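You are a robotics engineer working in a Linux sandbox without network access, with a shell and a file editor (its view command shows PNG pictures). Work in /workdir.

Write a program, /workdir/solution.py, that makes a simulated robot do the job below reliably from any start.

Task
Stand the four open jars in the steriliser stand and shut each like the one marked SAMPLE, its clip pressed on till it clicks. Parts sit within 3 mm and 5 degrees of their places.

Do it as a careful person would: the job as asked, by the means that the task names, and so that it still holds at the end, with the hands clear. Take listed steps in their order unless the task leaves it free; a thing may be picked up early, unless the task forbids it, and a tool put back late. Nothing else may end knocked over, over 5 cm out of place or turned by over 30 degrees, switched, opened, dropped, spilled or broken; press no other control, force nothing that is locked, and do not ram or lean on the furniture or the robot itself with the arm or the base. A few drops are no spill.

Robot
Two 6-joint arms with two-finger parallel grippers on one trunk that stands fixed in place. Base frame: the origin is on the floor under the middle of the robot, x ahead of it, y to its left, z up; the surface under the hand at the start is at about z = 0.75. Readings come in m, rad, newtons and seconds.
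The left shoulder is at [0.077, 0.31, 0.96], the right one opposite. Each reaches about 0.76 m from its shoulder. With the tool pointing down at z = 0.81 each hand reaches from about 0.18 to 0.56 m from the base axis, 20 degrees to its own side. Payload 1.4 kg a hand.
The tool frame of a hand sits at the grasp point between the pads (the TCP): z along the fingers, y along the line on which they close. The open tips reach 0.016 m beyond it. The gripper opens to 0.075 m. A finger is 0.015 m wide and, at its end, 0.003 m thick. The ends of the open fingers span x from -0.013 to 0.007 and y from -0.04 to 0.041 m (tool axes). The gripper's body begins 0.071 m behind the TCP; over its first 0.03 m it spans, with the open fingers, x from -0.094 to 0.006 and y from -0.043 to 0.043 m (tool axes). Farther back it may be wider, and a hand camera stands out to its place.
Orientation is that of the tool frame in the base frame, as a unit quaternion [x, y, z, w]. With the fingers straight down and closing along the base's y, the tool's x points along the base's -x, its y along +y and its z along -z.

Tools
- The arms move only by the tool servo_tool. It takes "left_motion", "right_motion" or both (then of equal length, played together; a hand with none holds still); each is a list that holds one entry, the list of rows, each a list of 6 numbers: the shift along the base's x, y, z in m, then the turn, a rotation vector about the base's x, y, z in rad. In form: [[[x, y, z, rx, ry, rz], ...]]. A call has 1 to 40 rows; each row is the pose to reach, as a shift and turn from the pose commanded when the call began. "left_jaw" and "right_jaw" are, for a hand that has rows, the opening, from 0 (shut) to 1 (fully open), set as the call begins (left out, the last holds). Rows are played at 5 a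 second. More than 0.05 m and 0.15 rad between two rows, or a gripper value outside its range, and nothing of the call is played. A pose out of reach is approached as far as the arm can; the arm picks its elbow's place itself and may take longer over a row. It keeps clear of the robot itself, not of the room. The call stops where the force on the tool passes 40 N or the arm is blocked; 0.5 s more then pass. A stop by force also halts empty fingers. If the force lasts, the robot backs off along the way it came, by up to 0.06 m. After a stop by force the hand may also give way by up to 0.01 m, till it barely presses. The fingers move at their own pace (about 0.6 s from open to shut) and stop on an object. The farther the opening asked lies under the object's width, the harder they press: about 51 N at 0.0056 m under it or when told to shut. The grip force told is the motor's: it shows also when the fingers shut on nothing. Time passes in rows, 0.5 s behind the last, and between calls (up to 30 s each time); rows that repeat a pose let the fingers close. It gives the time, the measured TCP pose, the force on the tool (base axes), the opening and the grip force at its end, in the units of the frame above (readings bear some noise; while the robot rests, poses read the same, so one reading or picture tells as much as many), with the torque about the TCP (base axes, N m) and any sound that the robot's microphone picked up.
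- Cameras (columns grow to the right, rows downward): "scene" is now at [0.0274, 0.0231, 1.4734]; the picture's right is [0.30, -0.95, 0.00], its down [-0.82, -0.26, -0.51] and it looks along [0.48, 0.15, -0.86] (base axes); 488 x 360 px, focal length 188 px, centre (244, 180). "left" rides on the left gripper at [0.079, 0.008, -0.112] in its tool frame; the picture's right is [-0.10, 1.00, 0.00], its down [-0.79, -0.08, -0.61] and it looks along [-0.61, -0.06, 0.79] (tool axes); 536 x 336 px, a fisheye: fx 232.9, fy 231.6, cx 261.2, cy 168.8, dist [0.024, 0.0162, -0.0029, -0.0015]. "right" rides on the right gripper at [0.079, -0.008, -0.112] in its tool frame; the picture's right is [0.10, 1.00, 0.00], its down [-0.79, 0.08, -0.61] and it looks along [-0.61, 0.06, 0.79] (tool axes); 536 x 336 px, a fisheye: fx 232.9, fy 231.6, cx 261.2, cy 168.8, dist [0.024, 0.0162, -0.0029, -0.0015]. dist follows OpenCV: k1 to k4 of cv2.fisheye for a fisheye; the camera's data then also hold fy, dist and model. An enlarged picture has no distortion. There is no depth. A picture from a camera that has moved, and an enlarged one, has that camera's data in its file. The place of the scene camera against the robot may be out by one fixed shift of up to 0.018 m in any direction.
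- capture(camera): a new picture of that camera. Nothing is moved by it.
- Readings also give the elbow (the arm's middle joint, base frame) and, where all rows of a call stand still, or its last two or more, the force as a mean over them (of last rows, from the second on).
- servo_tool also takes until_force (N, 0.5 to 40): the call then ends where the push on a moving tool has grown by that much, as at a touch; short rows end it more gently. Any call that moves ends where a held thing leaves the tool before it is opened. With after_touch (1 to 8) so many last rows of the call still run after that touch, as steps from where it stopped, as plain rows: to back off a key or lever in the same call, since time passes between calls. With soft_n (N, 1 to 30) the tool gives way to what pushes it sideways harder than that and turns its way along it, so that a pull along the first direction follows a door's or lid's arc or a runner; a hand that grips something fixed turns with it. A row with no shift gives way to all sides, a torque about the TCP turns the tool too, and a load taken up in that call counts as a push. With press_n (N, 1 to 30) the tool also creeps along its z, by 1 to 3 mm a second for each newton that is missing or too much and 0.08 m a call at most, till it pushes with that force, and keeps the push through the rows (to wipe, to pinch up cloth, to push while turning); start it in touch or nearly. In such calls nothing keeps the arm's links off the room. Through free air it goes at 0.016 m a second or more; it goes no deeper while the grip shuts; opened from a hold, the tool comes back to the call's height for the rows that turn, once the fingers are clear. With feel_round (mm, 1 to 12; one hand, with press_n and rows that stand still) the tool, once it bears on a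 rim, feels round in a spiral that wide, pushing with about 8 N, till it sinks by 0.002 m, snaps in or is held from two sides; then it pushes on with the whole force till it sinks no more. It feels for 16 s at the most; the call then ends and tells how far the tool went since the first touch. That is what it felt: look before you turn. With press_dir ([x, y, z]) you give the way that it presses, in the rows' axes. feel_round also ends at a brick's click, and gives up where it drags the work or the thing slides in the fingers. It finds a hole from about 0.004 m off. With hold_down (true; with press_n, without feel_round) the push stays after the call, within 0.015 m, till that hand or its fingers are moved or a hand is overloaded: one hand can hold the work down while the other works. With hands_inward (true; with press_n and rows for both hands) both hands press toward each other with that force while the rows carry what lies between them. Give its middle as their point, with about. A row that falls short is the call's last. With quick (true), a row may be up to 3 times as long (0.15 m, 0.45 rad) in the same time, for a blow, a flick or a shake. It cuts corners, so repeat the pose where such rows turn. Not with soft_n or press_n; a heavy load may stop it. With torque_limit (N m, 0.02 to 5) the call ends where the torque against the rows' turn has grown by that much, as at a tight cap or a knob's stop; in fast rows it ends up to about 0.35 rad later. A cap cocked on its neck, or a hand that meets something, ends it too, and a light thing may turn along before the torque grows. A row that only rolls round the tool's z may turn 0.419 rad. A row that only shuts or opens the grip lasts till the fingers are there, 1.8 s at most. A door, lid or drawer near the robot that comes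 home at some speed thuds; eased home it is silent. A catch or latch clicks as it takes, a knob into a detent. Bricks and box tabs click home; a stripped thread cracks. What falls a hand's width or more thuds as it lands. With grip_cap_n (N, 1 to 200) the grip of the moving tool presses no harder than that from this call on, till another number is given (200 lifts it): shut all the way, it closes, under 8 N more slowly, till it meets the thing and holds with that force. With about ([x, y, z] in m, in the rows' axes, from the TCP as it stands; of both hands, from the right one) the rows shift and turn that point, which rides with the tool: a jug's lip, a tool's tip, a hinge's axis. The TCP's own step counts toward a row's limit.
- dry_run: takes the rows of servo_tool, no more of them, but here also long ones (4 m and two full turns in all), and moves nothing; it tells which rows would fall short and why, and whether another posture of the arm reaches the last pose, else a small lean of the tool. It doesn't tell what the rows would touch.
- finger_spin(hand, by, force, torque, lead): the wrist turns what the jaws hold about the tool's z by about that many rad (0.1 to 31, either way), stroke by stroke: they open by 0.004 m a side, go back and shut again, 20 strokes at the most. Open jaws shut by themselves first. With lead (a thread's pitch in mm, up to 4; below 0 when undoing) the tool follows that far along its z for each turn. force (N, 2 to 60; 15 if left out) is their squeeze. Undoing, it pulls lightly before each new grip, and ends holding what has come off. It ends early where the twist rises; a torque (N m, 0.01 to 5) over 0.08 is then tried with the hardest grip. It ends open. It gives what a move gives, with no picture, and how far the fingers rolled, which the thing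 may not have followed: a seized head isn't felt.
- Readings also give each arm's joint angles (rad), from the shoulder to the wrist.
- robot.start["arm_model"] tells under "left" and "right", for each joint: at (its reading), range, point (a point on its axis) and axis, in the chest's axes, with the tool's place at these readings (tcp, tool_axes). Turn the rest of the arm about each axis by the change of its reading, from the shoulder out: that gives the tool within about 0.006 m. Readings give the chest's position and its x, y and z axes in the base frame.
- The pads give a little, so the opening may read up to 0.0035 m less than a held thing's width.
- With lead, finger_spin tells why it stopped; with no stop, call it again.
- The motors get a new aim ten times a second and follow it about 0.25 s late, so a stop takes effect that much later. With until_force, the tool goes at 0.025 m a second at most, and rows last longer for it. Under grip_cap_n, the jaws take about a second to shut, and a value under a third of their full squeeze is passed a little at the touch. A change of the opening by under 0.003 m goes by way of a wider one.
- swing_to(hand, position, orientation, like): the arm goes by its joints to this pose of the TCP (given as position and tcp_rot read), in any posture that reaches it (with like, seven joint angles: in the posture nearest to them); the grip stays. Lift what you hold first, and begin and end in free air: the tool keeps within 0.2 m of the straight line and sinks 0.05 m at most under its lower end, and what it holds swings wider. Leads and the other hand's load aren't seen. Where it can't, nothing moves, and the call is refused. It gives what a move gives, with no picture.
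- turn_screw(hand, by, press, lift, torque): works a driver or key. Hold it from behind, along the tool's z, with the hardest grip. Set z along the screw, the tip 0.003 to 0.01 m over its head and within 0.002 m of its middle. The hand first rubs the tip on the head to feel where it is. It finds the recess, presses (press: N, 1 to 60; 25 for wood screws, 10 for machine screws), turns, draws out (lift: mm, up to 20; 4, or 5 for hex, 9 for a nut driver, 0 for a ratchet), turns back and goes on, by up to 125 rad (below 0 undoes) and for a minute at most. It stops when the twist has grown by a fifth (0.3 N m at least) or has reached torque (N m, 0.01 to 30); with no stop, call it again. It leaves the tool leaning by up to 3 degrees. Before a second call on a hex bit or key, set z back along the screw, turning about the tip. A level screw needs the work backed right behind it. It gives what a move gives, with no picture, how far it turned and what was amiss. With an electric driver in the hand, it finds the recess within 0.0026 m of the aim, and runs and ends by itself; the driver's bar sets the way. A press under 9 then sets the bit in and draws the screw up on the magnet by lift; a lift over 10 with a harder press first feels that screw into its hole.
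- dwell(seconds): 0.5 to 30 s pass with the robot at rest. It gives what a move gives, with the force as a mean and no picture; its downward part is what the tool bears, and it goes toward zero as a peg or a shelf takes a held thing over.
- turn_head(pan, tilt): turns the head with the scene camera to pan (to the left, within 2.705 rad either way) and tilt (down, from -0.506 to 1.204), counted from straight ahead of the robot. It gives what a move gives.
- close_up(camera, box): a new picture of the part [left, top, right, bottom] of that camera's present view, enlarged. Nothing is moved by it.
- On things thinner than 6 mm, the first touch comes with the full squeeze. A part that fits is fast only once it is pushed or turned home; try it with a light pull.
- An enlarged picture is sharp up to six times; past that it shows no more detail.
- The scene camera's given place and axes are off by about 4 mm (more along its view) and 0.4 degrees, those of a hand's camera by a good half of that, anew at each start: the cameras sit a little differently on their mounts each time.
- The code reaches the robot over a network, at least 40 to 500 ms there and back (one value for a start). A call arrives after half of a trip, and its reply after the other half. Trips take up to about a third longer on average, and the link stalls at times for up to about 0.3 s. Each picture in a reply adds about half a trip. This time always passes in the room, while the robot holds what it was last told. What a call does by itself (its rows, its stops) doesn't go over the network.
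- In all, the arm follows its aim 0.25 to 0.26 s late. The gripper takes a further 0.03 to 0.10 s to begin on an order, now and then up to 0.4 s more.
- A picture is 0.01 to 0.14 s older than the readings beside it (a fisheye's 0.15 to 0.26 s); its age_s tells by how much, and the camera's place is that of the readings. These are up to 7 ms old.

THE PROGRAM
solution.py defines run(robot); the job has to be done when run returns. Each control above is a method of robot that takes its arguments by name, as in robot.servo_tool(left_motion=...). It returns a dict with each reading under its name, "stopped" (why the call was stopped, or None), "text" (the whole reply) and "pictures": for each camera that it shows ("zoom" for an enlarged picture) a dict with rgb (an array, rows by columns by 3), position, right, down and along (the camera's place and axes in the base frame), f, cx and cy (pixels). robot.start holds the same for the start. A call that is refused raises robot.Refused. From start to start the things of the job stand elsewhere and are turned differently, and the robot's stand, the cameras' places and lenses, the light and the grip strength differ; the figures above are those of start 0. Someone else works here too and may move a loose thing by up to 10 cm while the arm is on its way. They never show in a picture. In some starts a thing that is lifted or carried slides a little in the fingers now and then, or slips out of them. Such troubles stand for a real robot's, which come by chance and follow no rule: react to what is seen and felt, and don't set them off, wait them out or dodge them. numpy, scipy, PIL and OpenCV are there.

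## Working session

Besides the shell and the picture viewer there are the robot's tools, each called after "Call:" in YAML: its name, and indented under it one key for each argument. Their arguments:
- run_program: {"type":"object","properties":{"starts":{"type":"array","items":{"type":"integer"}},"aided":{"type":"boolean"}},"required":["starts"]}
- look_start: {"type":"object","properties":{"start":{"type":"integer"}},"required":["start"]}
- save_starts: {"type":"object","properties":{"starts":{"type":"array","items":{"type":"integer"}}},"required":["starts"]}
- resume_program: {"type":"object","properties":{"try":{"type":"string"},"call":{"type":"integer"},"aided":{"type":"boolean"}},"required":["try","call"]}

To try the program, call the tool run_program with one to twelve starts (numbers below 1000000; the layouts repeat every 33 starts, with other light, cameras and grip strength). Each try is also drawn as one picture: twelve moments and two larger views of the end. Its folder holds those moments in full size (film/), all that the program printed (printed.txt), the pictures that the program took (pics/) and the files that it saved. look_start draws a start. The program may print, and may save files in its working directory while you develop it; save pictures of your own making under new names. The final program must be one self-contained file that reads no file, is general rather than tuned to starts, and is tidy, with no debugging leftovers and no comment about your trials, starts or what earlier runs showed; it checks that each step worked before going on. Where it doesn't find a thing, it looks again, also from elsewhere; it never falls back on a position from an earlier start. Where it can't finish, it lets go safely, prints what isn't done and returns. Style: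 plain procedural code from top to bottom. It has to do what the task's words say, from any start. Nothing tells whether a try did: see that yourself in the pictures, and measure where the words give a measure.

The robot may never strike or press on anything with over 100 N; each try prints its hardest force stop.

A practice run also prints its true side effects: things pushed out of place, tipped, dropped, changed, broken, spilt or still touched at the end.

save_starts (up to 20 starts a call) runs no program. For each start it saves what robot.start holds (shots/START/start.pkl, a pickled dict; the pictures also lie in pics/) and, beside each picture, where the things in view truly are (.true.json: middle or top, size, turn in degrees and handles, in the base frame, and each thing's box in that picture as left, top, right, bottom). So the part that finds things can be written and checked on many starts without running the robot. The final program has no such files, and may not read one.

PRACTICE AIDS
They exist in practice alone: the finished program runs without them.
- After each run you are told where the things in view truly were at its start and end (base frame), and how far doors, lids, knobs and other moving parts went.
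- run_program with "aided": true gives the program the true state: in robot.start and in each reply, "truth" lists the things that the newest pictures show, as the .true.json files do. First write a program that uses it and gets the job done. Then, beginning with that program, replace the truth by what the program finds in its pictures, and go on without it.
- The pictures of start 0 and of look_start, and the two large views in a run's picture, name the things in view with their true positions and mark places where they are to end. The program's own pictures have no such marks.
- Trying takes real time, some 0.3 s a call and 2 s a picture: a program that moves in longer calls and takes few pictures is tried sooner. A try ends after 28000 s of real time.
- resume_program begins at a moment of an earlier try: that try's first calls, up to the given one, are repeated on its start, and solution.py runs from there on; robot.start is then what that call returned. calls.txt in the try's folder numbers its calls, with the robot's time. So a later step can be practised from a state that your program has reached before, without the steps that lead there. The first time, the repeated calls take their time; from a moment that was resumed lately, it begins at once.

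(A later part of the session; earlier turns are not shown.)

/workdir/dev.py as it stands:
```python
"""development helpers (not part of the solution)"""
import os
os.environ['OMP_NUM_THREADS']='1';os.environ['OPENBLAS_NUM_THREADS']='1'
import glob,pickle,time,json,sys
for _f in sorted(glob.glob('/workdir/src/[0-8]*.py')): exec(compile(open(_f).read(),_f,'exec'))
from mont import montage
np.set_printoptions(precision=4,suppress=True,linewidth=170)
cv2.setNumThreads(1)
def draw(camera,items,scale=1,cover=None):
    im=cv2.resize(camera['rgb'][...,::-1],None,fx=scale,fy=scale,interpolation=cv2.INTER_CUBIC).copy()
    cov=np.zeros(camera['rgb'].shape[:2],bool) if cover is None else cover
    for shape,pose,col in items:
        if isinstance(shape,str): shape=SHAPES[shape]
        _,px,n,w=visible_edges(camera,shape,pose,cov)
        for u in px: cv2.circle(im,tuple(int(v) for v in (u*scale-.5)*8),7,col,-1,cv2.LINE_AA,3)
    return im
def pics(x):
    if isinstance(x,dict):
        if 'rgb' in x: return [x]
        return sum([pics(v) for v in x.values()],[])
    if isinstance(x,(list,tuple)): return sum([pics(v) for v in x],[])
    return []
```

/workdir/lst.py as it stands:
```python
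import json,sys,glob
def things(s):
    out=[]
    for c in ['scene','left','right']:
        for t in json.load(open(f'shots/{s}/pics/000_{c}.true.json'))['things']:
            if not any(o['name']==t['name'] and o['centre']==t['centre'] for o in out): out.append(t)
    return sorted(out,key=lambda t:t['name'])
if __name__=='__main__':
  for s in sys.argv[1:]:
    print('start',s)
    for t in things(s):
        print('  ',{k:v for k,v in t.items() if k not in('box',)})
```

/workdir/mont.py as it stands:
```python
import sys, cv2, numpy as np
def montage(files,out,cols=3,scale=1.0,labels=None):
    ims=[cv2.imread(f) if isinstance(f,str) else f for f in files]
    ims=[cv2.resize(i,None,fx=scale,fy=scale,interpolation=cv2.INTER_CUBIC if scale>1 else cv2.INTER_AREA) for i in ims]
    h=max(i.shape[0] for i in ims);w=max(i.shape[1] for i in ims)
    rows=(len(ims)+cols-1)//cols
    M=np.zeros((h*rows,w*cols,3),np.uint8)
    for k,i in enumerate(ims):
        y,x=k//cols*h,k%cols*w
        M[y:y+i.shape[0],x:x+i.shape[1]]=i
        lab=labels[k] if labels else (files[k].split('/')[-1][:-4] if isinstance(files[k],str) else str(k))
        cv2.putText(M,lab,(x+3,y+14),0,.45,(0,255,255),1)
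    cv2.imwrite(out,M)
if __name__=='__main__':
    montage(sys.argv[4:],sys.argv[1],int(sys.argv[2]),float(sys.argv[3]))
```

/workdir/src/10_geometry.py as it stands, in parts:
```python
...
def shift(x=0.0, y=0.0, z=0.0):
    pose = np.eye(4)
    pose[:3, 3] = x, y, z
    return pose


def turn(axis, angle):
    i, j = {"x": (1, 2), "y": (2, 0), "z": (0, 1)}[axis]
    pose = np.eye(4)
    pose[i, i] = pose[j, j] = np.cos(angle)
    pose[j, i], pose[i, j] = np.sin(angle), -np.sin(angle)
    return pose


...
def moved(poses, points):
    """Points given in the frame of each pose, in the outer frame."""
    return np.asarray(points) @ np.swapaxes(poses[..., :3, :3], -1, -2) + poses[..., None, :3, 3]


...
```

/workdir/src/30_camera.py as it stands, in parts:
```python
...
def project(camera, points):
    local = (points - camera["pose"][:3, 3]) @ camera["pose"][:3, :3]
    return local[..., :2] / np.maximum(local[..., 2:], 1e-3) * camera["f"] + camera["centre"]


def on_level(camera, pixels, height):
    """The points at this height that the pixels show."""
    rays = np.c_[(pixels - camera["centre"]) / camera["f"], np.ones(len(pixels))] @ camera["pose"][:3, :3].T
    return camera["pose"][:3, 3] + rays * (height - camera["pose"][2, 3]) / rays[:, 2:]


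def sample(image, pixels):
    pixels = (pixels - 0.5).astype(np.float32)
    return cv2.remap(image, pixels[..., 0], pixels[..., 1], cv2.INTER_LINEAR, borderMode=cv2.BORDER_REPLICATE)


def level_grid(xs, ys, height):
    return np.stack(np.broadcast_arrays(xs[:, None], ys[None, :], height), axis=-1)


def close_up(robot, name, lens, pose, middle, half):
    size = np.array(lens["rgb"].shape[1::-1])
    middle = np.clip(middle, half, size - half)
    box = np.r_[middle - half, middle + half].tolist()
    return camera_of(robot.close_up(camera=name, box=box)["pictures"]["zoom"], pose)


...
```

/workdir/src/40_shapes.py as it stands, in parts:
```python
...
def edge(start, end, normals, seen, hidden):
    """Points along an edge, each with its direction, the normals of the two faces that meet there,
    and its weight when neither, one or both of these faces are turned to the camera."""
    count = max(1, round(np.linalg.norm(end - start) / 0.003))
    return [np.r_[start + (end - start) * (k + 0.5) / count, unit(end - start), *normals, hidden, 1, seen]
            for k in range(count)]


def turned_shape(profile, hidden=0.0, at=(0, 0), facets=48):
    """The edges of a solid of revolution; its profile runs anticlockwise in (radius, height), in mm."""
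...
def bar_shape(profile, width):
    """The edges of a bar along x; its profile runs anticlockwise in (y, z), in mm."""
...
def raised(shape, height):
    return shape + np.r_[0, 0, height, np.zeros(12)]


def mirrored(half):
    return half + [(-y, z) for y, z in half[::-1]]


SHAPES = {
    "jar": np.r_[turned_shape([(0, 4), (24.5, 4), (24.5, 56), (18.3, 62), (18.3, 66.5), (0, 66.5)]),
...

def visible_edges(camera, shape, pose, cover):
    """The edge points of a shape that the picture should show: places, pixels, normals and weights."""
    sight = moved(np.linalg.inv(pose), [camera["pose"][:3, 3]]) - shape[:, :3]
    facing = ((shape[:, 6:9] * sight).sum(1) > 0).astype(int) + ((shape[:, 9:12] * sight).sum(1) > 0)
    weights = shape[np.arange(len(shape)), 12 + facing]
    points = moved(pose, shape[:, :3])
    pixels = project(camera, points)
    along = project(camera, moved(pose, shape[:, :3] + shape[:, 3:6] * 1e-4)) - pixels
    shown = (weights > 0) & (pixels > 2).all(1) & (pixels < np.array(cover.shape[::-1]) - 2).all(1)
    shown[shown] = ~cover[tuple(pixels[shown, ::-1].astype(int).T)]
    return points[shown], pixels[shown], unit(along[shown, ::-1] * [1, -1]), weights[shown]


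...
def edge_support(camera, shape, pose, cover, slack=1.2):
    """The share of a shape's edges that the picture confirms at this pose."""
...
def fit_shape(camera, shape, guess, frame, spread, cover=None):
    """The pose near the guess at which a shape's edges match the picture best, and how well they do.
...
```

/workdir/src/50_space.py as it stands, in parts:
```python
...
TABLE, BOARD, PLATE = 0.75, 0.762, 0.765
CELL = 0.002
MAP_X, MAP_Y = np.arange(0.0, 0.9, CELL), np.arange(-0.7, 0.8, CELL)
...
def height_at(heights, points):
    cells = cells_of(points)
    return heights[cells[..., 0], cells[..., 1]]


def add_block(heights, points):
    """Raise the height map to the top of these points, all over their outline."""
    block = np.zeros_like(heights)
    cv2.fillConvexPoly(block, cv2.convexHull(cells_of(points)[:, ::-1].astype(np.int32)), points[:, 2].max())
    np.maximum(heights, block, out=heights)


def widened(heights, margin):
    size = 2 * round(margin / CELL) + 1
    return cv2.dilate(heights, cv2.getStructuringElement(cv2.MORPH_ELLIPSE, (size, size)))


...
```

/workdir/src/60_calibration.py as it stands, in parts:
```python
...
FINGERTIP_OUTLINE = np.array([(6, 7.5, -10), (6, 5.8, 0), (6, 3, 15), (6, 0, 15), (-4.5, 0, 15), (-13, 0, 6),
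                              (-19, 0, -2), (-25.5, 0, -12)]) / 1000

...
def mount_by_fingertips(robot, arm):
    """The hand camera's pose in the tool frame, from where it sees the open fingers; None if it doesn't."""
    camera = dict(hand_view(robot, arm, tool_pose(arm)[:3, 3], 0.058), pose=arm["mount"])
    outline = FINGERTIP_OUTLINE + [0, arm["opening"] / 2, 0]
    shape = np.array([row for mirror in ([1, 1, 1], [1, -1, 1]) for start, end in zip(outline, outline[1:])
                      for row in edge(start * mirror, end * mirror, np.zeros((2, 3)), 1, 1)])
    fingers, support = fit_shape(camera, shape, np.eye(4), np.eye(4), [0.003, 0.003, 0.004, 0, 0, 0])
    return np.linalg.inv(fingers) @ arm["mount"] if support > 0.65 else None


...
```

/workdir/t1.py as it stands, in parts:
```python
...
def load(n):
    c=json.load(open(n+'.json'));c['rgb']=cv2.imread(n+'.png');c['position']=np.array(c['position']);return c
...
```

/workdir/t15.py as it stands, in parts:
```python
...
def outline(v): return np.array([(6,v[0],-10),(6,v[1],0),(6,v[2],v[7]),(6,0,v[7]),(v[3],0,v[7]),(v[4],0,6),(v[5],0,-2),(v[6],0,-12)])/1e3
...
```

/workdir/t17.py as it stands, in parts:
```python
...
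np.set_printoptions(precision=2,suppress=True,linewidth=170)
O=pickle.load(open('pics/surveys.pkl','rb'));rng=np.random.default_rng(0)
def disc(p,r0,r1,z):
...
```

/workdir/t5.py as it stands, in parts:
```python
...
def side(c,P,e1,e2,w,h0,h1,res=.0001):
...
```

View /workdir/pics/m.png

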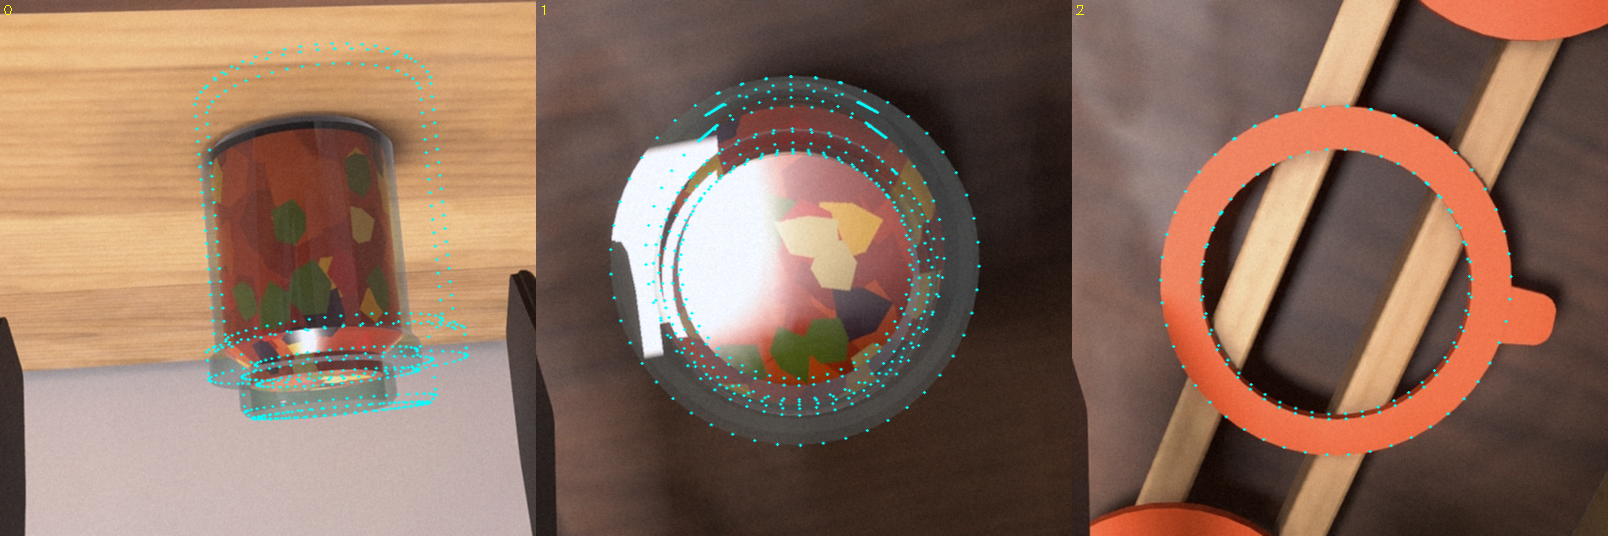

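```bash
cd /workdir && python3 - <<'E'
import re
p='src/40_shapes.py';s=open(p).read()
old=s[s.index('SHAPES = {'):s.index('def visible_edges')]
new='''def outline_shape(corners):
    """The edges along a chain of corners, in mm, that show from every side."""
    corners = np.array(corners) / 1000
    return np.array([row for pair in zip(corners, corners[1:]) for row in edge(*pair, np.zeros((2, 3)), 1, 1)])


# Each part has its origin in the middle of its underside. A ring's tab points along x, a clip spans along y.
SHAPES = {
    "jar": np.r_[turned_shape([(0, 4), (24.5, 4), (24.5, 56), (18.3, 62), (18.3, 66.5), (0, 66.5)]),
                 turned_shape([(0, 0), (25, 0), (27, 2), (27, 58.5), (29, 58.5), (29, 64.5), (21.5, 64.5),
                               (21.5, 72.5), (20, 74), (18.5, 74), (0, 66)])],
    "ring": np.r_[turned_shape([(22.5, 0), (29, 0), (29, 3), (22.5, 3)]),
                  outline_shape([(29, -4.5, 3), (37, -4.5, 3), (37, 4.5, 3), (29, 4.5, 3)])],
    "lid": np.r_[turned_shape([(0, 0), (29, 0), (29, 13), (27, 15), (0, 15)]),
                 turned_shape([(0, 0), (23.7, 0), (22.5, 9), (0, 9)])],
    "clip": np.r_[bar_shape(mirrored([(30, 28.5), (30, 5), (34, 0), (35, 1), (31.7, 5.5), (31.7, 30)]), 16),
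                  bar_shape(mirrored([(8, 30), (8, 42)]), 15)],
    "cup": turned_shape([(31, 0), (33.5, 0), (33.5, 22), (31, 22)]),
}
# The parts of a shut jar in their order, with the height of each over the jar's underside.
SEATS = {"jar": 0.0, "ring": 0.0645, "lid": 0.0675, "clip": 0.0537}
SHAPES["sample"] = np.concatenate([raised(SHAPES[kind], seat) for kind, seat in SEATS.items()])


'''
s=s.replace(old,new);open(p,'w').write(s)
p='src/60_calibration.py';s=open(p).read()
s=s.replace('''(-19, 0, -2), (-25.5, 0, -12)]) / 1000''','''(-19, 0, -2), (-25.5, 0, -12)])''')
s=s.replace('''    outline = FINGERTIP_OUTLINE + [0, arm["opening"] / 2, 0]
    shape = np.array([row for mirror in ([1, 1, 1], [1, -1, 1]) for start, end in zip(outline, outline[1:])
                      for row in edge(start * mirror, end * mirror, np.zeros((2, 3)), 1, 1)])
''','''    outline = FINGERTIP_OUTLINE + [0, arm["opening"] * 500, 0]
    shape = np.r_[outline_shape(outline), outline_shape(outline * [1, -1, 1])]
''')
open(p,'w').write(s)
E
cat > src/65_survey.py <<'E'
# ---------------------------------------------------------------- finding things

SURVEY_FOCAL = 800
WORK_MIDDLE = np.array([0.43, 0.1, BOARD])
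# The ways a thing can rest: its turn from upright, the height of its landmark, and the yaws that differ.
EVERY_YAW = np.radians(np.arange(0, 360, 15))
RESTS = {
    "sample": [(0, 0.113, EVERY_YAW[:12])],
    "clip": [(0, 0.036, EVERY_YAW[:12]), (np.pi / 2, 0.008, EVERY_YAW), (np.pi, 0.006, EVERY_YAW[:12])],
    "ring": [(0, 0.0015, EVERY_YAW), (0, 0.0155, EVERY_YAW)],
    "lid": [(0, 0.008, [0]), (np.pi, 0.007, [0])],
    "jar": [(0, 0.036, [0]), (np.radians(88), 0.028, EVERY_YAW)],
}
# The landmark is the middle of a thing's coloured patch: its height in the thing, and the patch's radii.
LANDMARKS = {"sample": (0.0897, 0, 0.008), "clip": (0.036, 0, 0.008), "ring": (0.0015, 0.022, 0.029),
             "lid": (0.008, 0, 0.024), "jar": (0.036, 0, 0.028)}
LEAST_SUPPORT = {"sample": 0.3, "clip": 0.3, "ring": 0.45, "lid": 0.25, "jar": 0.25}


def overview(robot, scene):
    """One sharp picture of the whole work area, put together from six enlarged ones."""
    size = np.array(scene["rgb"].shape[1::-1])
    half = size / 2 * scene["f"] / SURVEY_FOCAL
    middle = project(scene, WORK_MIDDLE)
    tiles = [close_up(robot, "scene", scene, scene["pose"], middle + half * [i, j] * 0.98, half)
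             for i in (-2, 0, 2) for j in (-1, 1)]
    return stitched(tiles)


def stitched(tiles):
    """One camera from enlarged pictures that share a pose and a focal length."""
    size = np.array(tiles[0]["rgb"].shape[1::-1])
    centres = np.array([tile["centre"] / tile["f"] * SURVEY_FOCAL for tile in tiles])
    centre = centres.max(axis=0)
    width, height = np.ceil(centre - centres.min(axis=0) + size).astype(int)
    pixels = np.dstack(np.meshgrid(np.arange(width), np.arange(height))) + 0.5
    total, weights = np.zeros((height, width, 3)), np.zeros((height, width, 1))
    for tile in tiles:
        inside = (pixels - centre) / SURVEY_FOCAL * tile["f"] + tile["centre"]
        weight = np.maximum(np.minimum(inside, size - inside).min(axis=2, keepdims=True), 1e-3)
        total += sample(tile["rgb"], inside) * weight
        weights += weight
    return {"pose": tiles[0]["pose"], "f": SURVEY_FOCAL, "centre": centre, "rgb": (total / weights).astype(np.float32)}


def from_above(camera, image, height):
    """An image of the camera, laid out like the height map on the level at this height."""
    return sample(image.astype(np.float32), project(camera, level_grid(MAP_X, MAP_Y, height)))


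def tints(camera, stand):
    """How much redder than green and how much greener than blue each pixel is, against the stand's steel."""
    logs = np.log(cv2.GaussianBlur(camera["rgb"].astype(np.float32), (0, 0), 1) + 12)
    ratios = logs[..., :2] - logs[..., 1:]
    line = np.linspace(-0.1, 0.1, 100)
    steel = project(camera, moved(stand, np.r_[np.outer(line, [1, 0, 0]), np.outer(line, [0, 1, 0])]))
    ratios -= np.median(sample(ratios, steel[None])[0], axis=0)
    return ratios[..., 0], ratios[..., 1]


def colour_masks(camera, stand):
    red, yellow = tints(camera, stand)
    knob = (red < -0.15) & (yellow < -0.17)
    return {"sample": knob, "clip": knob, "ring": (red > 0.5) & (yellow > 0.3),
            "lid": (red < -0.04) & (np.abs(yellow - 0.09) < 0.13),
            "jar": (red > 0.38) | (red < 0.08) & (yellow > 0.25),
            "board": (np.abs(red - 0.24) < 0.13) & (np.abs(yellow - 0.14) < 0.13)}


def board_corners(camera, mask):
    patch = (from_above(camera, mask, BOARD) > 0.5).astype(np.uint8)
    patch = cv2.morphologyEx(patch, cv2.MORPH_OPEN, np.ones((7, 7)))
    _, labels, boxes, _ = cv2.connectedComponentsWithStats(patch)
    cells = np.argwhere(labels == 1 + np.argmax(boxes[1:, 4])).astype(np.int32)
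    return np.c_[cv2.boxPoints(cv2.minAreaRect(cells)) * CELL + [MAP_X[0], MAP_Y[0]], np.full(4, BOARD)]


def silhouettes(camera, clouds):
    """The pixels that the hulls of these clouds of points hide."""
    cover = np.zeros(camera["rgb"].shape[:2], np.uint8)
    for points in clouds:
        cv2.fillConvexPoly(cover, cv2.convexHull(project(camera, points).astype(np.int32)), 1)
    return cv2.dilate(cover, np.ones((5, 5))) > 0


def points_of(thing):
    return moved(thing["pose"], SHAPES[thing["kind"]][:, :3])


def patches(camera, mask, kind):
    """The pixels at which a mask looks most like the coloured patch of this kind, best first."""
    _, inner, outer = LANDMARKS[kind]
    level = BOARD + RESTS[kind][-1][1]
    away = np.hypot(*np.mgrid[-15:16, -15:16]) * CELL
    kernel = ((away >= inner) & (away <= outer)).astype(np.float32)
    scores = cv2.filter2D(from_above(camera, mask, level), -1, kernel / kernel.sum())
    scores = cv2.GaussianBlur(scores, (0, 0), 0.6 * (outer - inner) / CELL / 2)
    scores[(MAP_X < 0.17) | (MAP_X > 0.8)] = scores[:, np.abs(MAP_Y - WORK_MIDDLE[1]) > 0.6] = 0
    cells = np.argwhere((scores == widened(scores, 0.024)) & (scores > 0.12))
    cells = cells[np.argsort(-scores[tuple(cells.T)])][:9]
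    return project(camera, np.c_[MAP_X[cells[:, 0]], MAP_Y[cells[:, 1]], np.full(len(cells), level)])


def refit(camera, thing, reach, cover, tilt=0.1):
    """The thing as the picture shows it, looked for within about this reach of where it is thought to be."""
    middle = shift(*moved(thing["pose"], [[0, 0, LANDMARKS[thing["kind"]][0]]])[0])
    pose, support = fit_shape(camera, SHAPES[thing["kind"]], thing["pose"], middle,
                              [reach, reach, min(reach, 0.003), tilt, tilt, 0.1], cover)
    return dict(thing, pose=pose, support=support)


def recognise(camera, kind, pixel, ground, cover):
    """The thing of this kind that best explains the picture round a coloured patch."""
    fits = []
    for tilt, height, yaws in RESTS[kind]:
        place = on_level(camera, pixel[None], BOARD + height)
        place = on_level(camera, pixel[None], height_at(ground, place)[0] + height)[0]
        poses = [shift(*place) @ turn("z", yaw) @ turn("y", tilt) @ shift(z=-LANDMARKS[kind][0]) for yaw in yaws]
        poses.sort(key=lambda pose: -edge_support(camera, SHAPES[kind], pose, cover, slack=2.5))
        fits += [refit(camera, {"kind": kind, "pose": pose}, 0.004, cover) for pose in poses[:2]]
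    return max(fits, key=lambda thing: thing["support"])
E
cat > t20.py <<'E'
from dev import *
S=pickle.load(open('pics/surveys.pkl','rb'))
from lst import things as truth
KN={'jar':'ratat','ring':'rubber','lid':'lid','clip':'clip'}
MID={'jar':.037,'ring':.0015,'lid':.0075,'clip':.021}
ims=[];res={k:[] for k in RESTS}
for s in [int(a) for a in sys.argv[1:]] or S:
    d=S[s];view=d['view'];stand=d['stand'];t0=time.time()
    masks=colour_masks(view,stand);corners=board_corners(view,masks['board'])
    ground=np.full((len(MAP_X),len(MAP_Y)),TABLE,np.float32);add_block(ground,corners)
    sz=np.linalg.norm(corners-np.roll(corners,1,0),axis=1)[:2]
    found=[]
    for kind in RESTS:
        cover=silhouettes(view,[points_of(t) for t in found])
        c=sorted([recognise(view,kind,p,ground,cover) for p in patches(view,masks[kind]&~cover,kind)],key=lambda t:-t['support'])
        n=1 if kind=='sample' else 4;found+=c[:n];o=[]
        for t in c:
            if kind=='sample': o.append('%.2f'%t['support']);continue
            p=moved(t['pose'],[[0,0,MID[kind]]])[0];T=[u for u in d['truth'] if KN[kind] in u['name']]
            u=min(T,key=lambda u:np.linalg.norm(p-u['centre']));e=np.linalg.norm(p-u['centre'])
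            tl=np.degrees(np.arccos(t['pose'][2,2]))
            o.append('%.2f'%t['support']+('(%d%s)'%(e*1e3,'/%d:%d'%(tl,u['tilt']) if abs(tl-u['tilt'])>6 else '') if e<.03 else 'x'))
        res[kind].append('%2d '%s+' '.join(o))
    print(s,'board',sorted(sz.round(3)),(corners.mean(0)-stand[:3,3])[:2],'%.1fs'%(time.time()-t0))
    im=draw(view,[(t['kind'],t['pose'],(255,255,0)) for t in found]);cv2.polylines(im,[project(view,corners).astype(np.int32)],True,(0,255,0));cv2.imwrite(f'pics/sv{s}.png',im)
for k in res: print(k);print('\n'.join(res[k]))
E
python3 t20.py
```

```text
0 board [np.float64(0.333), np.float64(0.859)] [-0.0315 -0.0008] 4.7s
2 board [np.float64(0.188), np.float64(0.648)] [-0.366  0.314] 5.2s
4 board [np.float64(0.334), np.float64(0.86)] [-0.036 -0.001] 4.2s
6 board [np.float64(0.38), np.float64(0.836)] [-0.0086 -0.0134] 4.7s
8 board [np.float64(0.338), np.float64(0.858)] [-0.027 -0.001] 5.0s
10 board [np.float64(0.334), np.float64(0.858)] [0.022 0.009] 4.2s
13 board [np.float64(0.341), np.float64(0.862)] [-0.1044  0.0087] 4.5s
16 board [np.float64(0.544), np.float64(0.862)] [-0.164  0.004] 5.3s
19 board [np.float64(0.33), np.float64(0.858)] [-0.034 -0.001] 5.2s
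22 board [np.float64(0.332), np.float64(0.41)] [-0.0349 -0.226 ] 4.7s
23 board [np.float64(0.346), np.float64(0.866)] [-0.0355 -0.0028] 5.1s
29 board [np.float64(0.331), np.float64(0.41)] [-0.0356 -0.2259] 4.9s
sample
 0 0.52 0.36 0.34 0.33 0.27
 2 0.47 0.33 0.27 0.24 0.24
 4 0.51 0.43 0.27 0.22
 6 0.47 0.34 0.32 0.26 0.25
 8 0.50 0.30 0.30 0.29 0.28
10 0.51 0.35 0.32 0.31 0.24
13 0.47 0.34 0.34 0.32 0.28
16 0.46 0.32 0.30 0.28 0.23
19 0.51 0.35 0.32 0.31 0.31
22 0.51 0.33 0.32 0.31 0.28
23 0.50 0.30 0.28 0.25 0.24
29 0.48 0.37 0.31 0.29 0.25
clip
 0 0.77x 0.75(9) 0.74(1) 0.68(8/93:102)
 2 0.81x 0.75(1) 0.71(14) 0.67(12)
 4 0.87(2) 0.76x 0.73(1)
 6 0.79x 0.78(6) 0.75(0) 0.68(7)
 8 0.79(7) 0.74x 0.74(1) 0.73(0)
10 0.88x 0.75(7) 0.73(2) 0.69(2)
13 0.73(1) 0.72(1) 0.71(1) 0.69x
16 0.74(2) 0.73(0) 0.73x 0.71(2)
19 0.76x 0.74(1) 0.73(0) 0.73(2)
22 0.76(7) 0.76(1) 0.74x 0.70(1)
23 0.84(1) 0.81x 0.73(6) 0.65(7/94:102)
29 0.79(1) 0.76(7) 0.70(1) 0.69x
ring
 0 0.84(1) 0.84(1) 0.83(1) 0.82(1) 0.51x 0.47x 0.47x 0.47x 0.43x
 2 0.82(15) 0.81(16) 0.81(15) 0.79(16) 0.46x 0.45x 0.42x 0.39x 0.37x
 4 0.87(2) 0.86(3) 0.86(2) 0.84(18) 0.47x 0.45x 0.39x 0.36x 0.29x
 6 0.86(1) 0.86(1) 0.85(1) 0.83(1) 0.45x 0.40x 0.39x 0.38x 0.38x
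 8 0.86(1) 0.85(1) 0.85(1) 0.84(1) 0.51x 0.50x 0.49x 0.45x 0.43x
10 0.87(3) 0.86(3) 0.86(3) 0.86(3) 0.51x 0.46x 0.42x 0.38x 0.37x
13 0.84(1) 0.83(1) 0.82(0) 0.81(19) 0.44x 0.43x 0.38x 0.35x 0.34x
16 0.85(4) 0.85(4) 0.84(4) 0.82(3) 0.44x 0.41x 0.36x 0.36x 0.36x
19 0.85(1) 0.85(1) 0.84(1) 0.83(1) 0.51x 0.48x 0.46x 0.42x 0.41x
22 0.87(14) 0.86(15) 0.86(14) 0.85(15) 0.48x 0.45x 0.44x 0.42x 0.40x
23 0.87(1) 0.87(1) 0.86(1) 0.86(1) 0.48x 0.45x 0.39x 0.39x 0.35x
29 0.84(14) 0.83(15) 0.83(15) 0.82(15) 0.48x 0.44x 0.38x 0.37x 0.36x
lid
 0 0.76(2) 0.75(1) 0.72(1) 0.62(1)
 2 0.69(13) 0.65(11) 0.64(11) 0.53(10)
 4 0.74(2) 0.74(2) 0.64(0) 0.45(2/178:24)
 6 0.74(1) 0.73(1) 0.65(1) 0.57(1)
 8 0.72(1) 0.66(1) 0.61(2) 0.55(8/10:17)
10 0.76(1) 0.74(2) 0.65(1) 0.59(2)
13 0.72(2) 0.70(1) 0.64(2) 0.61(2)
16 0.70(1) 0.63(3) 0.57(2) 0.51(7)
19 0.71(2) 0.70(3/173:0) 0.69(1) 0.56(7)
22 0.70(1) 0.62(11) 0.55(2) 0.54(9/10:19) 0.18x
23 0.73(1) 0.73(1) 0.71(1) 0.70(1)
29 0.70(1) 0.67(2) 0.64(2) 0.52(7)
jar
 0 0.68(4) 0.67(1) 0.61(4) 0.50x 0.44x 0.44x
 2 0.66(2) 0.65(1) 0.62(22) 0.59(14) 0.41x 0.40x 0.12x 0.12x 0.10x
 4 0.68(7) 0.64(5) 0.64(3) 0.56(2) 0.42x 0.41x
 6 0.65(4) 0.63(1) 0.55(2) 0.50x 0.49x 0.46(26/93:0)
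 8 0.68(4) 0.64(4) 0.64(6) 0.45(18) 0.44x 0.43x
10 0.65(4) 0.65(9) 0.65(6) 0.62(3)
13 0.58(3) 0.57(2) 0.49(26) 0.47x
16 0.61(21) 0.60(3) 0.58(2) 0.57(3) 0.48x 0.47x
19 0.65(3) 0.64(6) 0.64(4) 0.50x 0.43x 0.43x
22 0.66(19) 0.63(15) 0.62(16) 0.51x 0.49x
23 0.64(2) 0.62(4) 0.62(1) 0.49x 0.49x 0.44x
29 0.63(17) 0.63(22) 0.62(16) 0.61(14) 0.41x 0.40x[ WARN:0@5.318] global loadsave.cpp:1063 imwrite_ Unsupported depth image for selected encoder is fallbacked to CV_8U.
```

```bash
cd /workdir && cat > /tmp/v.py <<'E'
import sys; sys.path.insert(0,'/workdir')
from dev import *
S=pickle.load(open('/workdir/pics/surveys.pkl','rb'))
rows=[]
for s in (2,6,16,22,13):
    v=S[s]['view'];r,y=tints(v,S[s]['stand']);m=colour_masks(v,S[s]['stand'])
    f=lambda im,h=BOARD: from_above(v,im,h)[60:420,100:700][::-1,::-1]
    g=lambda x: np.repeat((np.clip(x,0,1)*255).astype(np.uint8)[...,None],3,2)
    rows.append(np.hstack([f(v['rgb'],.78)[...,::-1].astype(np.uint8),g(f(y)/.6),g(f(m['jar'],.78))]))
cv2.imwrite('/workdir/pics/m.png',cv2.resize(np.vstack(rows),None,fx=.8,fy=.8,interpolation=cv2.INTER_AREA))
E
python3 /tmp/v.py
```

```text
(no output)
```

View /workdir/pics/m.png

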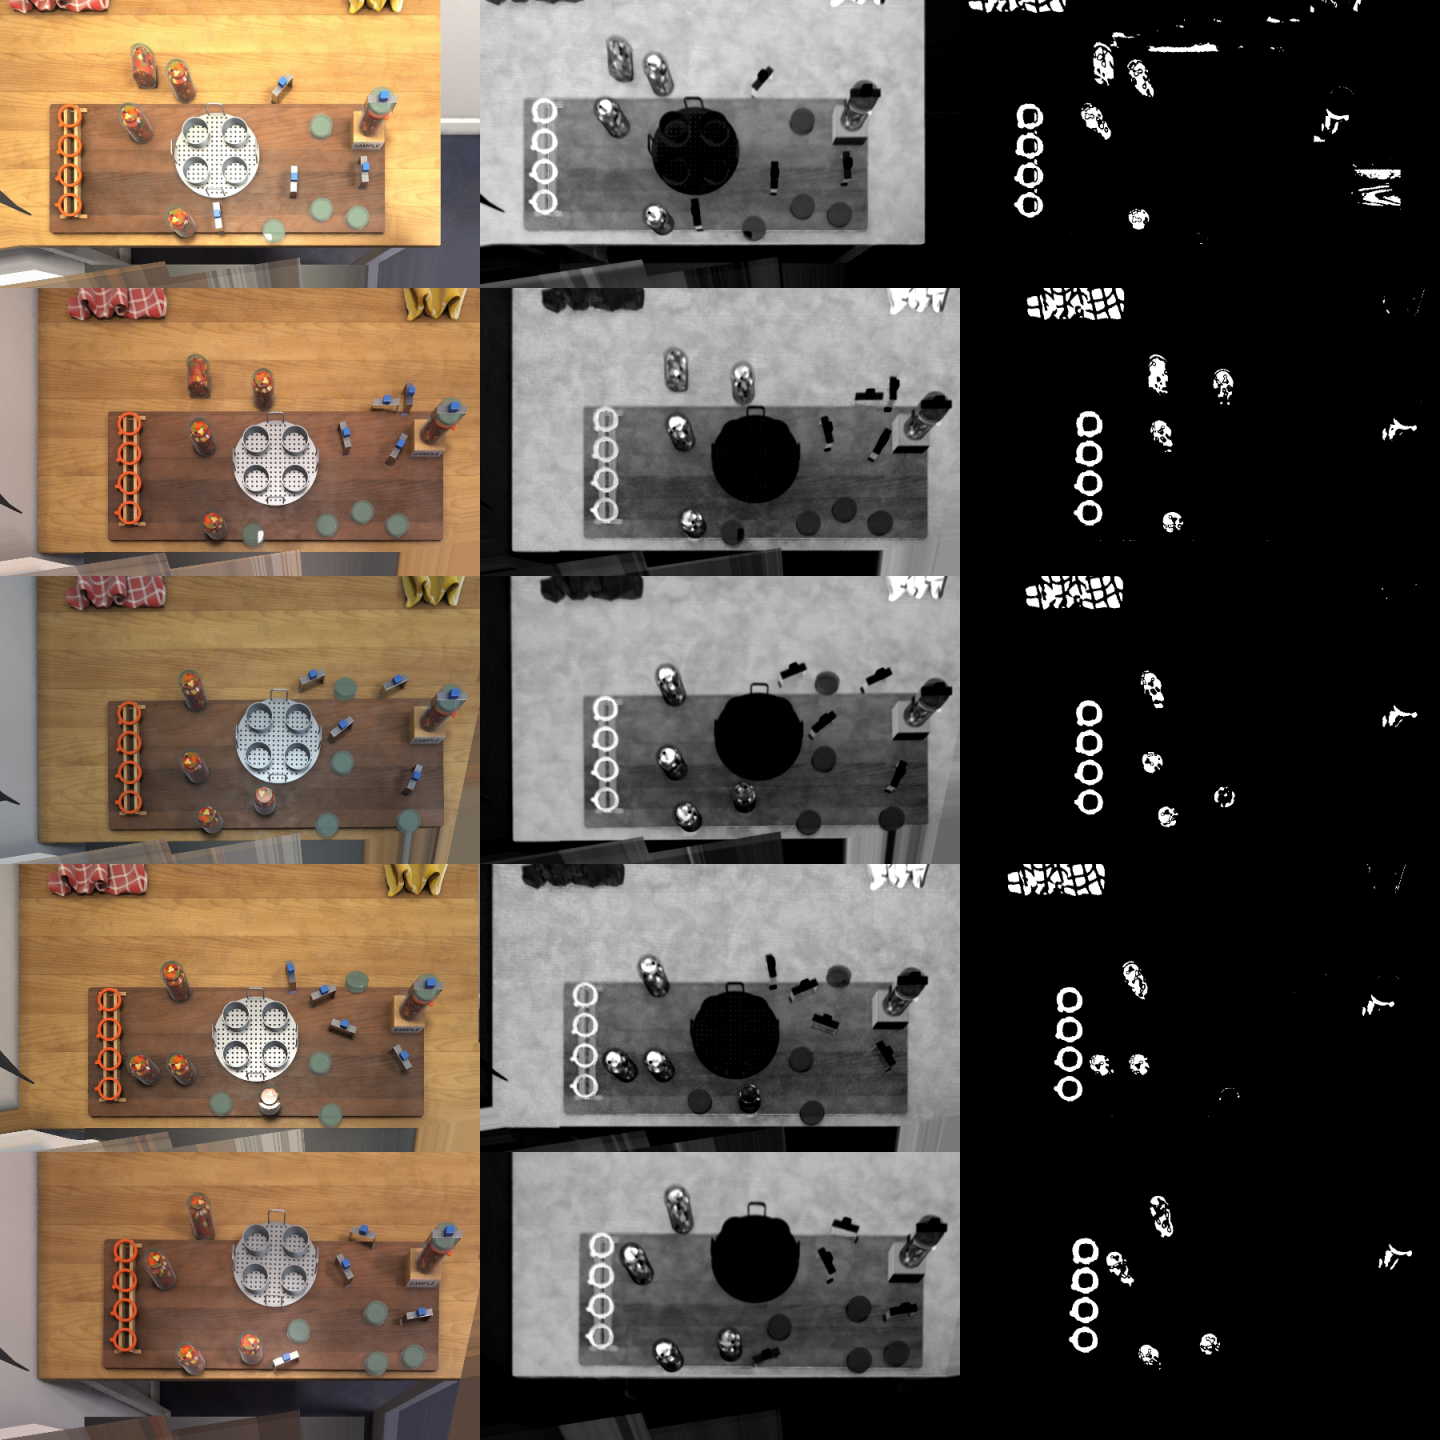

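```bash
cd /workdir && python3 - <<'E'
p='src/65_survey.py';s=open(p).read()
a=s.index('def colour_masks');b=s.index('def silhouettes')
s=s[:a]+'''def colour_masks(camera, stand):
    red, yellow = tints(camera, stand)
    grey = np.log(cv2.GaussianBlur(camera["rgb"].astype(np.float32).mean(axis=2), (0, 0), 1) + 25)
    mottled = (np.hypot(*np.gradient(grey)) > 0.04) & (red > 0.1)
    knob = (red < -0.15) & (yellow < -0.17)
    return {"sample": knob, "clip": knob, "ring": (red > 0.5) & (yellow > 0.3),
            "lid": (red < -0.04) & (np.abs(yellow - 0.09) < 0.13), "jar": (red > 0.4) | mottled}


def box_corners(half_x, half_y, low, high):
    return np.array([(x, y, z) for x in (-half_x, half_x) for y in (-half_y, half_y) for z in (low, high)])


def find_board(camera, stand):
    """The pose of the board's top: the rectangle that is least yellow against the table round it."""
    yellow, best = from_above(camera, tints(camera, stand)[1], BOARD), (-np.inf, None)
    offsets = level_grid(np.arange(-100, 101) * CELL, np.arange(-230, 231) * CELL, 0.0)
    for yaw in np.radians(np.arange(-4, 4.1, 0.5)):
        outside = (np.abs(moved(turn("z", -yaw), offsets)[..., :2]) - BOARD_HALF).max(axis=-1)
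        scores = cv2.filter2D(yellow, -1, np.clip(outside / CELL, -1, 1) * (np.abs(outside) < 0.012))
        i, j = np.unravel_index(np.argmax(scores), scores.shape)
        best = max(best, (scores[i, j], shift(MAP_X[i], MAP_Y[j], BOARD) @ turn("z", yaw)), key=lambda pair: pair[0])
    return best[1]


'''+s[b:]
s=s.replace('WORK_MIDDLE = np.array([0.43, 0.1, BOARD])','WORK_MIDDLE = np.array([0.43, 0.1, BOARD])\nBOARD_HALF = (0.165, 0.43)')
s=s.replace('''"lid": [(0, 0.008, [0]), (np.pi, 0.007, [0])]''','''"lid": [(0, 0.008, [0])]''')
a=s.index('def recognise')
s=s[:a]+'''def recognise(camera, kind, pixel, ground, cover):
    """The thing of this kind that best explains the picture round a coloured patch."""
    fits = []
    for tilt, height, yaws in RESTS[kind]:
        place = on_level(camera, pixel[None], BOARD + height)
        place = on_level(camera, pixel[None], height_at(ground, place)[0] + height)[0]
        steps = np.linspace(-0.012, 0.012, 5 if len(yaws) == 1 else 3) if kind == "jar" else [0]
        poses = [shift(*place + [x, y, 0]) @ turn("z", yaw) @ turn("y", tilt) @ shift(z=-LANDMARKS[kind][0])
                 for yaw in yaws for x in steps for y in steps]
        poses.sort(key=lambda pose: -edge_support(camera, SHAPES[kind], pose, cover, slack=2.5))
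        fits += [refit(camera, {"kind": kind, "pose": pose}, 0.004, cover) for pose in poses[:2]]
    return max(fits, key=lambda thing: thing["support"])
'''
open(p,'w').write(s)
p='t20.py';s=open(p).read()
s=s.replace("corners=board_corners(view,masks['board'])","B=find_board(view,stand);corners=moved(B,box_corners(*BOARD_HALF,0,0))[[0,2,6,4]]")
s=s.replace("cover=silhouettes(view,[points_of(t) for t in found])","""cl=[points_of(t) for t in found]
        if found: cl.append(moved(shift(*found[0]['pose'][:2,3]),box_corners(.042,.042,BOARD,.786)))
        if kind=='jar': cl.append(moved(B@shift(.011,.365),box_corners(.15,.02,0,.014)))
        cover=silhouettes(view,cl)""")
s=s.replace("o.append('%.2f'%t['support']+('(","ch=np.mean([edge_support(view,SHAPES[kind],shift(.004*np.cos(a),.004*np.sin(a))@t['pose'],cover) for a in np.arange(6)*1.05]);o.append('%d-%d'%(t['support']*100,ch*100)+('(")
s=s.replace("print(s,'board',sorted(sz.round(3)),","print(s,np.degrees(B[1,0]).round(1),").replace("cv2.imwrite(f'pics/sv{s}.png',im)","cv2.imwrite(f'pics/sv{s}.png',im.astype(np.uint8))")
s=s.replace("for k in res:","for k in ('ring','lid','jar'):")
open(p,'w').write(s)
E
python3 t20.py
```

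```text
0 0.0 [-0.398  0.02 ] 10.5s
2 0.0 [-0.398  0.108] 10.3s
4 0.0 [-0.397  0.123] 9.4s
6 0.0 [-0.032  0.   ] 10.6s
8 0.0 [-0.398  0.018] 10.0s
10 0.5 [-0.347 -0.092] 9.6s
13 -0.5 [-0.46   0.187] 9.4s
16 0.5 [-0.058  0.007] 10.1s
19 0.0 [-0.395 -0.152] 10.4s
22 0.5 [-0.03  0.  ] 10.6s
23 -1.0 [-0.031  0.001] 10.3s
29 0.0 [-0.404 -0.112] 10.0s
ring
 0 83-42(16) 83-38(15) 82-39(15) 80-46(17) 51-37x 47-37x 47-34x 47-33x 42-29x
 2 81-39(15) 81-41(16) 80-37(15) 78-45(16) 46-32x 44-33x 41-28x 39-30x 37-26x
 4 85-41(15) 85-37(13) 85-37(14) 83-44(15) 47-30x 46-31x 37-27x 35-26x 29-24x
 6 85-36(1) 85-34(1) 85-37(1) 82-42(1) 44-32x 42-29x 38-29x 37-26x 37-26x
 8 86-43(16) 85-38(15) 84-40(15) 83-47(17) 52-42x 48-34x 47-33x 44-34x 41-30x
10 86-39(14) 85-42(14) 85-43(15) 83-47(16) 49-34x 46-34x 42-32x 38-28x 36-29x
13 83-36(13) 81-40(15) 80-44(16) 80-37(14) 42-33x 42-30x 37-28x 35-26x 33-25x
16 84-33(4) 84-33(4) 84-36(4) 81-41(3) 44-27x 40-29x 35-25x 35-22x 35-27x
19 85-41(16) 84-39(15) 82-37(14) 82-45(16) 50-35x 48-33x 46-33x 42-28x 41-29x
22 87-39(1) 86-35(1) 86-36(1) 83-44(18) 47-32x 44-33x 42-33x 41-30x 40-29x
23 87-38(1) 86-36(1) 86-43(1) 85-34(1) 48-30x 44-32x 38-26x 38-26x 34-26x
29 84-36(14) 83-40(15) 82-38(15) 81-44(15) 47-31x 43-31x 37-28x 36-26x 35-25x
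lid
 0 71-39(14) 70-36(12) 67-35(11) 61-35(1)
 2 69-37(13) 64-33(11) 63-33(11) 52-28(10)
 4 69-34(13) 69-34(14) 62-37(1) 37-29(12/1:24)
 6 74-33(1) 73-34(1) 64-31(1) 56-32(1)
 8 70-37(13) 62-32(11) 57-33(10) 55-34(8/10:17)
10 72-40(15) 69-35(14) 62-32(12) 59-35(1)
13 66-35(13) 65-35(11) 60-31(14) 56-30(12)
16 70-32(1) 63-27(3) 56-28(2) 50-29(8)
19 65-34(11) 65-36(10) 62-38(11) 55-33(7)
22 70-34(1) 64-34(1) 53-34(9/10:19) 52-31(11) 17-16x
23 73-34(1) 72-34(1) 70-34(1) 70-34(1)
29 66-35(12) 62-32(11) 59-31(11) 52-31(6)
jar
 0 66-51(1) 66-51(10) 64-49(13) 60-47(10) 46-42x 46-39x 44-36x 40-29x 32-28x
 2 66-50(0) 65-50(3) 64-47(10) 59-47(11) 43-36x 43-39x 40-36x 40-32x 34-27x
 4 70-53(1) 64-48(11) 63-49(12) 56-44(11) 48-41x 44-41x 41-36x 37-33x 25-21x
 6 65-47(1) 64-48(2) 62-47(0) 54-44(3) 51-43x 49-43x 44-38x 43-35x 38-26x
 8 67-51(10) 66-50(3) 65-48(12) 63-50(11) 45-39x 45-37x 42-35x 30-22x 27-20x
10 66-51(2) 65-50(3) 64-48(11) 61-49(11) 28-20x 27-20x 26-21x 25-18x 0-1x
13 63-46(6) 60-48(13) 58-46(11) 56-46(10) 37-34x 36-29x 33-28x 10-9x 0-7x
16 64-48(11) 60-46(2) 57-43(3) 49-44x 47-41x 41-35x 40-34x 8-6x 0-1x
19 66-51(13) 64-48(11) 64-48(12) 62-50(10) 46-41x 44-39x 42-34x 41-35x 29-23x
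22 69-50(1) 66-49(1) 65-50(1) 55-48x 52-47x 51-45x 45-40x 43-36x 39-35(24)
23 63-48(1) 63-47(2) 61-46(1) 60-47(3) 50-45x 49-45x 44-33x 42-37x 23-18x
29 64-50(13) 64-20x 64-49(11) 63-49(14) 60-48(12) 43-37x 42-37x 41-34x 40-31x
```

```bash
cd /workdir && python3 - <<'E'
p='src/65_survey.py';s=open(p).read()
s=s.replace('''        i, j = np.unravel_index(np.argmax(scores)''','''        scores[np.abs(MAP_X - stand[0, 3]) > 0.17] = -np.inf
        i, j = np.unravel_index(np.argmax(scores)''')
open(p,'w').write(s)
p='t20.py';s=open(p).read()
s=s.replace("if e<.03 else 'x'))","if e<.03 else 'x[%d,%d/%d]'%(p[0]*100,p[1]*100,tl)))\n            if kind=='jar':\n                sil=silhouettes(view,[points_of(t)]);r,y=tints(view,stand);o[-1]+='c%d,%d'%(masks['jar'][sil].mean()*100,y[sil].mean()*100)\n            if t['support']<.44 and e>.03: o.pop()")
s=s.replace("for k in ('ring','lid','jar'):","for k in ('jar',):")
open(p,'w').write(s)
E
python3 t20.py
```

```text
0 -0.5 [-0.032  0.   ] 9.8s
2 -0.5 [-0.032  0.   ] 9.7s
4 -0.5 [-0.031 -0.001] 9.2s
6 0.0 [-0.032  0.   ] 9.9s
8 -0.5 [-0.032  0.   ] 9.7s
10 0.5 [0.021 0.01 ] 9.1s
13 -0.5 [-0.102  0.011] 8.9s
16 0.5 [-0.058  0.007] 9.1s
19 -0.5 [-0.033  0.   ] 10.2s
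22 0.5 [-0.03  0.  ] 10.6s
23 -1.0 [-0.031  0.001] 10.1s
29 -1.0 [-0.032  0.   ] 9.8s
jar
 0 68-49(1)c53,18 66-51(1)c65,27 66-49(1)c59,21 61-46(1)c44,22 46-42x[83,48/85]c80,14 46-39x[82,60/86]c76,18 44-36x[83,-23/92]c52,55
 2 66-50(0)c58,31 66-47(1)c54,26 65-50(3)c61,29 59-46(1)c41,25
 4 70-53(1)c62,25 64-47(2)c43,19 64-48(1)c43,17 56-43(1)c38,13 48-41x[82,50/93]c81,14 44-41x[82,38/87]c79,14
 6 65-47(1)c50,22 64-48(2)c56,27 62-47(0)c64,27 54-44(3)c44,19 51-43x[79,46/83]c84,13 49-43x[79,40/83]c83,13 44-38x[79,-36/85]c48,63
 8 68-50(1)c53,18 66-50(3)c57,27 65-47(1)c51,21 64-49(1)c46,19 45-39x[82,59/83]c76,17 45-37x[82,47/80]c76,16
10 66-51(2)c58,25 65-50(3)c63,24 64-47(2)c54,20 62-48(2)c45,21
13 63-46(6)c59,23 61-47(2)c52,20 58-45(1)c42,20 57-45(1)c38,14
16 64-48(11)c58,24 60-46(2)c42,20 57-43(3)c44,19 49-44x[80,40/88]c86,8 47-41x[79,47/90]c83,11
19 68-50(4)c55,19 65-48(1)c47,18 65-49(1)c44,20 64-47(3)c49,20 46-41x[82,55/85]c76,18 44-39x[81,43/1]c69,18
22 69-50(1)c59,25 66-49(1)c42,18 65-50(1)c41,19 55-48x[79,39/82]c90,8 52-47x[80,44/86]c87,8 51-45x[80,52/91]c84,11 45-40x[79,-31/83]c46,60 39-35(24)c32,10
23 63-48(1)c57,24 63-47(2)c41,20 61-46(1)c49,21 60-47(3)c44,18 50-45x[79,50/91]c85,12 49-45x[80,42/85]c89,7 44-33x[79,-35/94]c46,59
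29 64-48(1)c48,20 64-50(13)c60,25 64-47(3)c51,21 64-20x[22,-48/89]c51,12 60-48(3)c44,19
```

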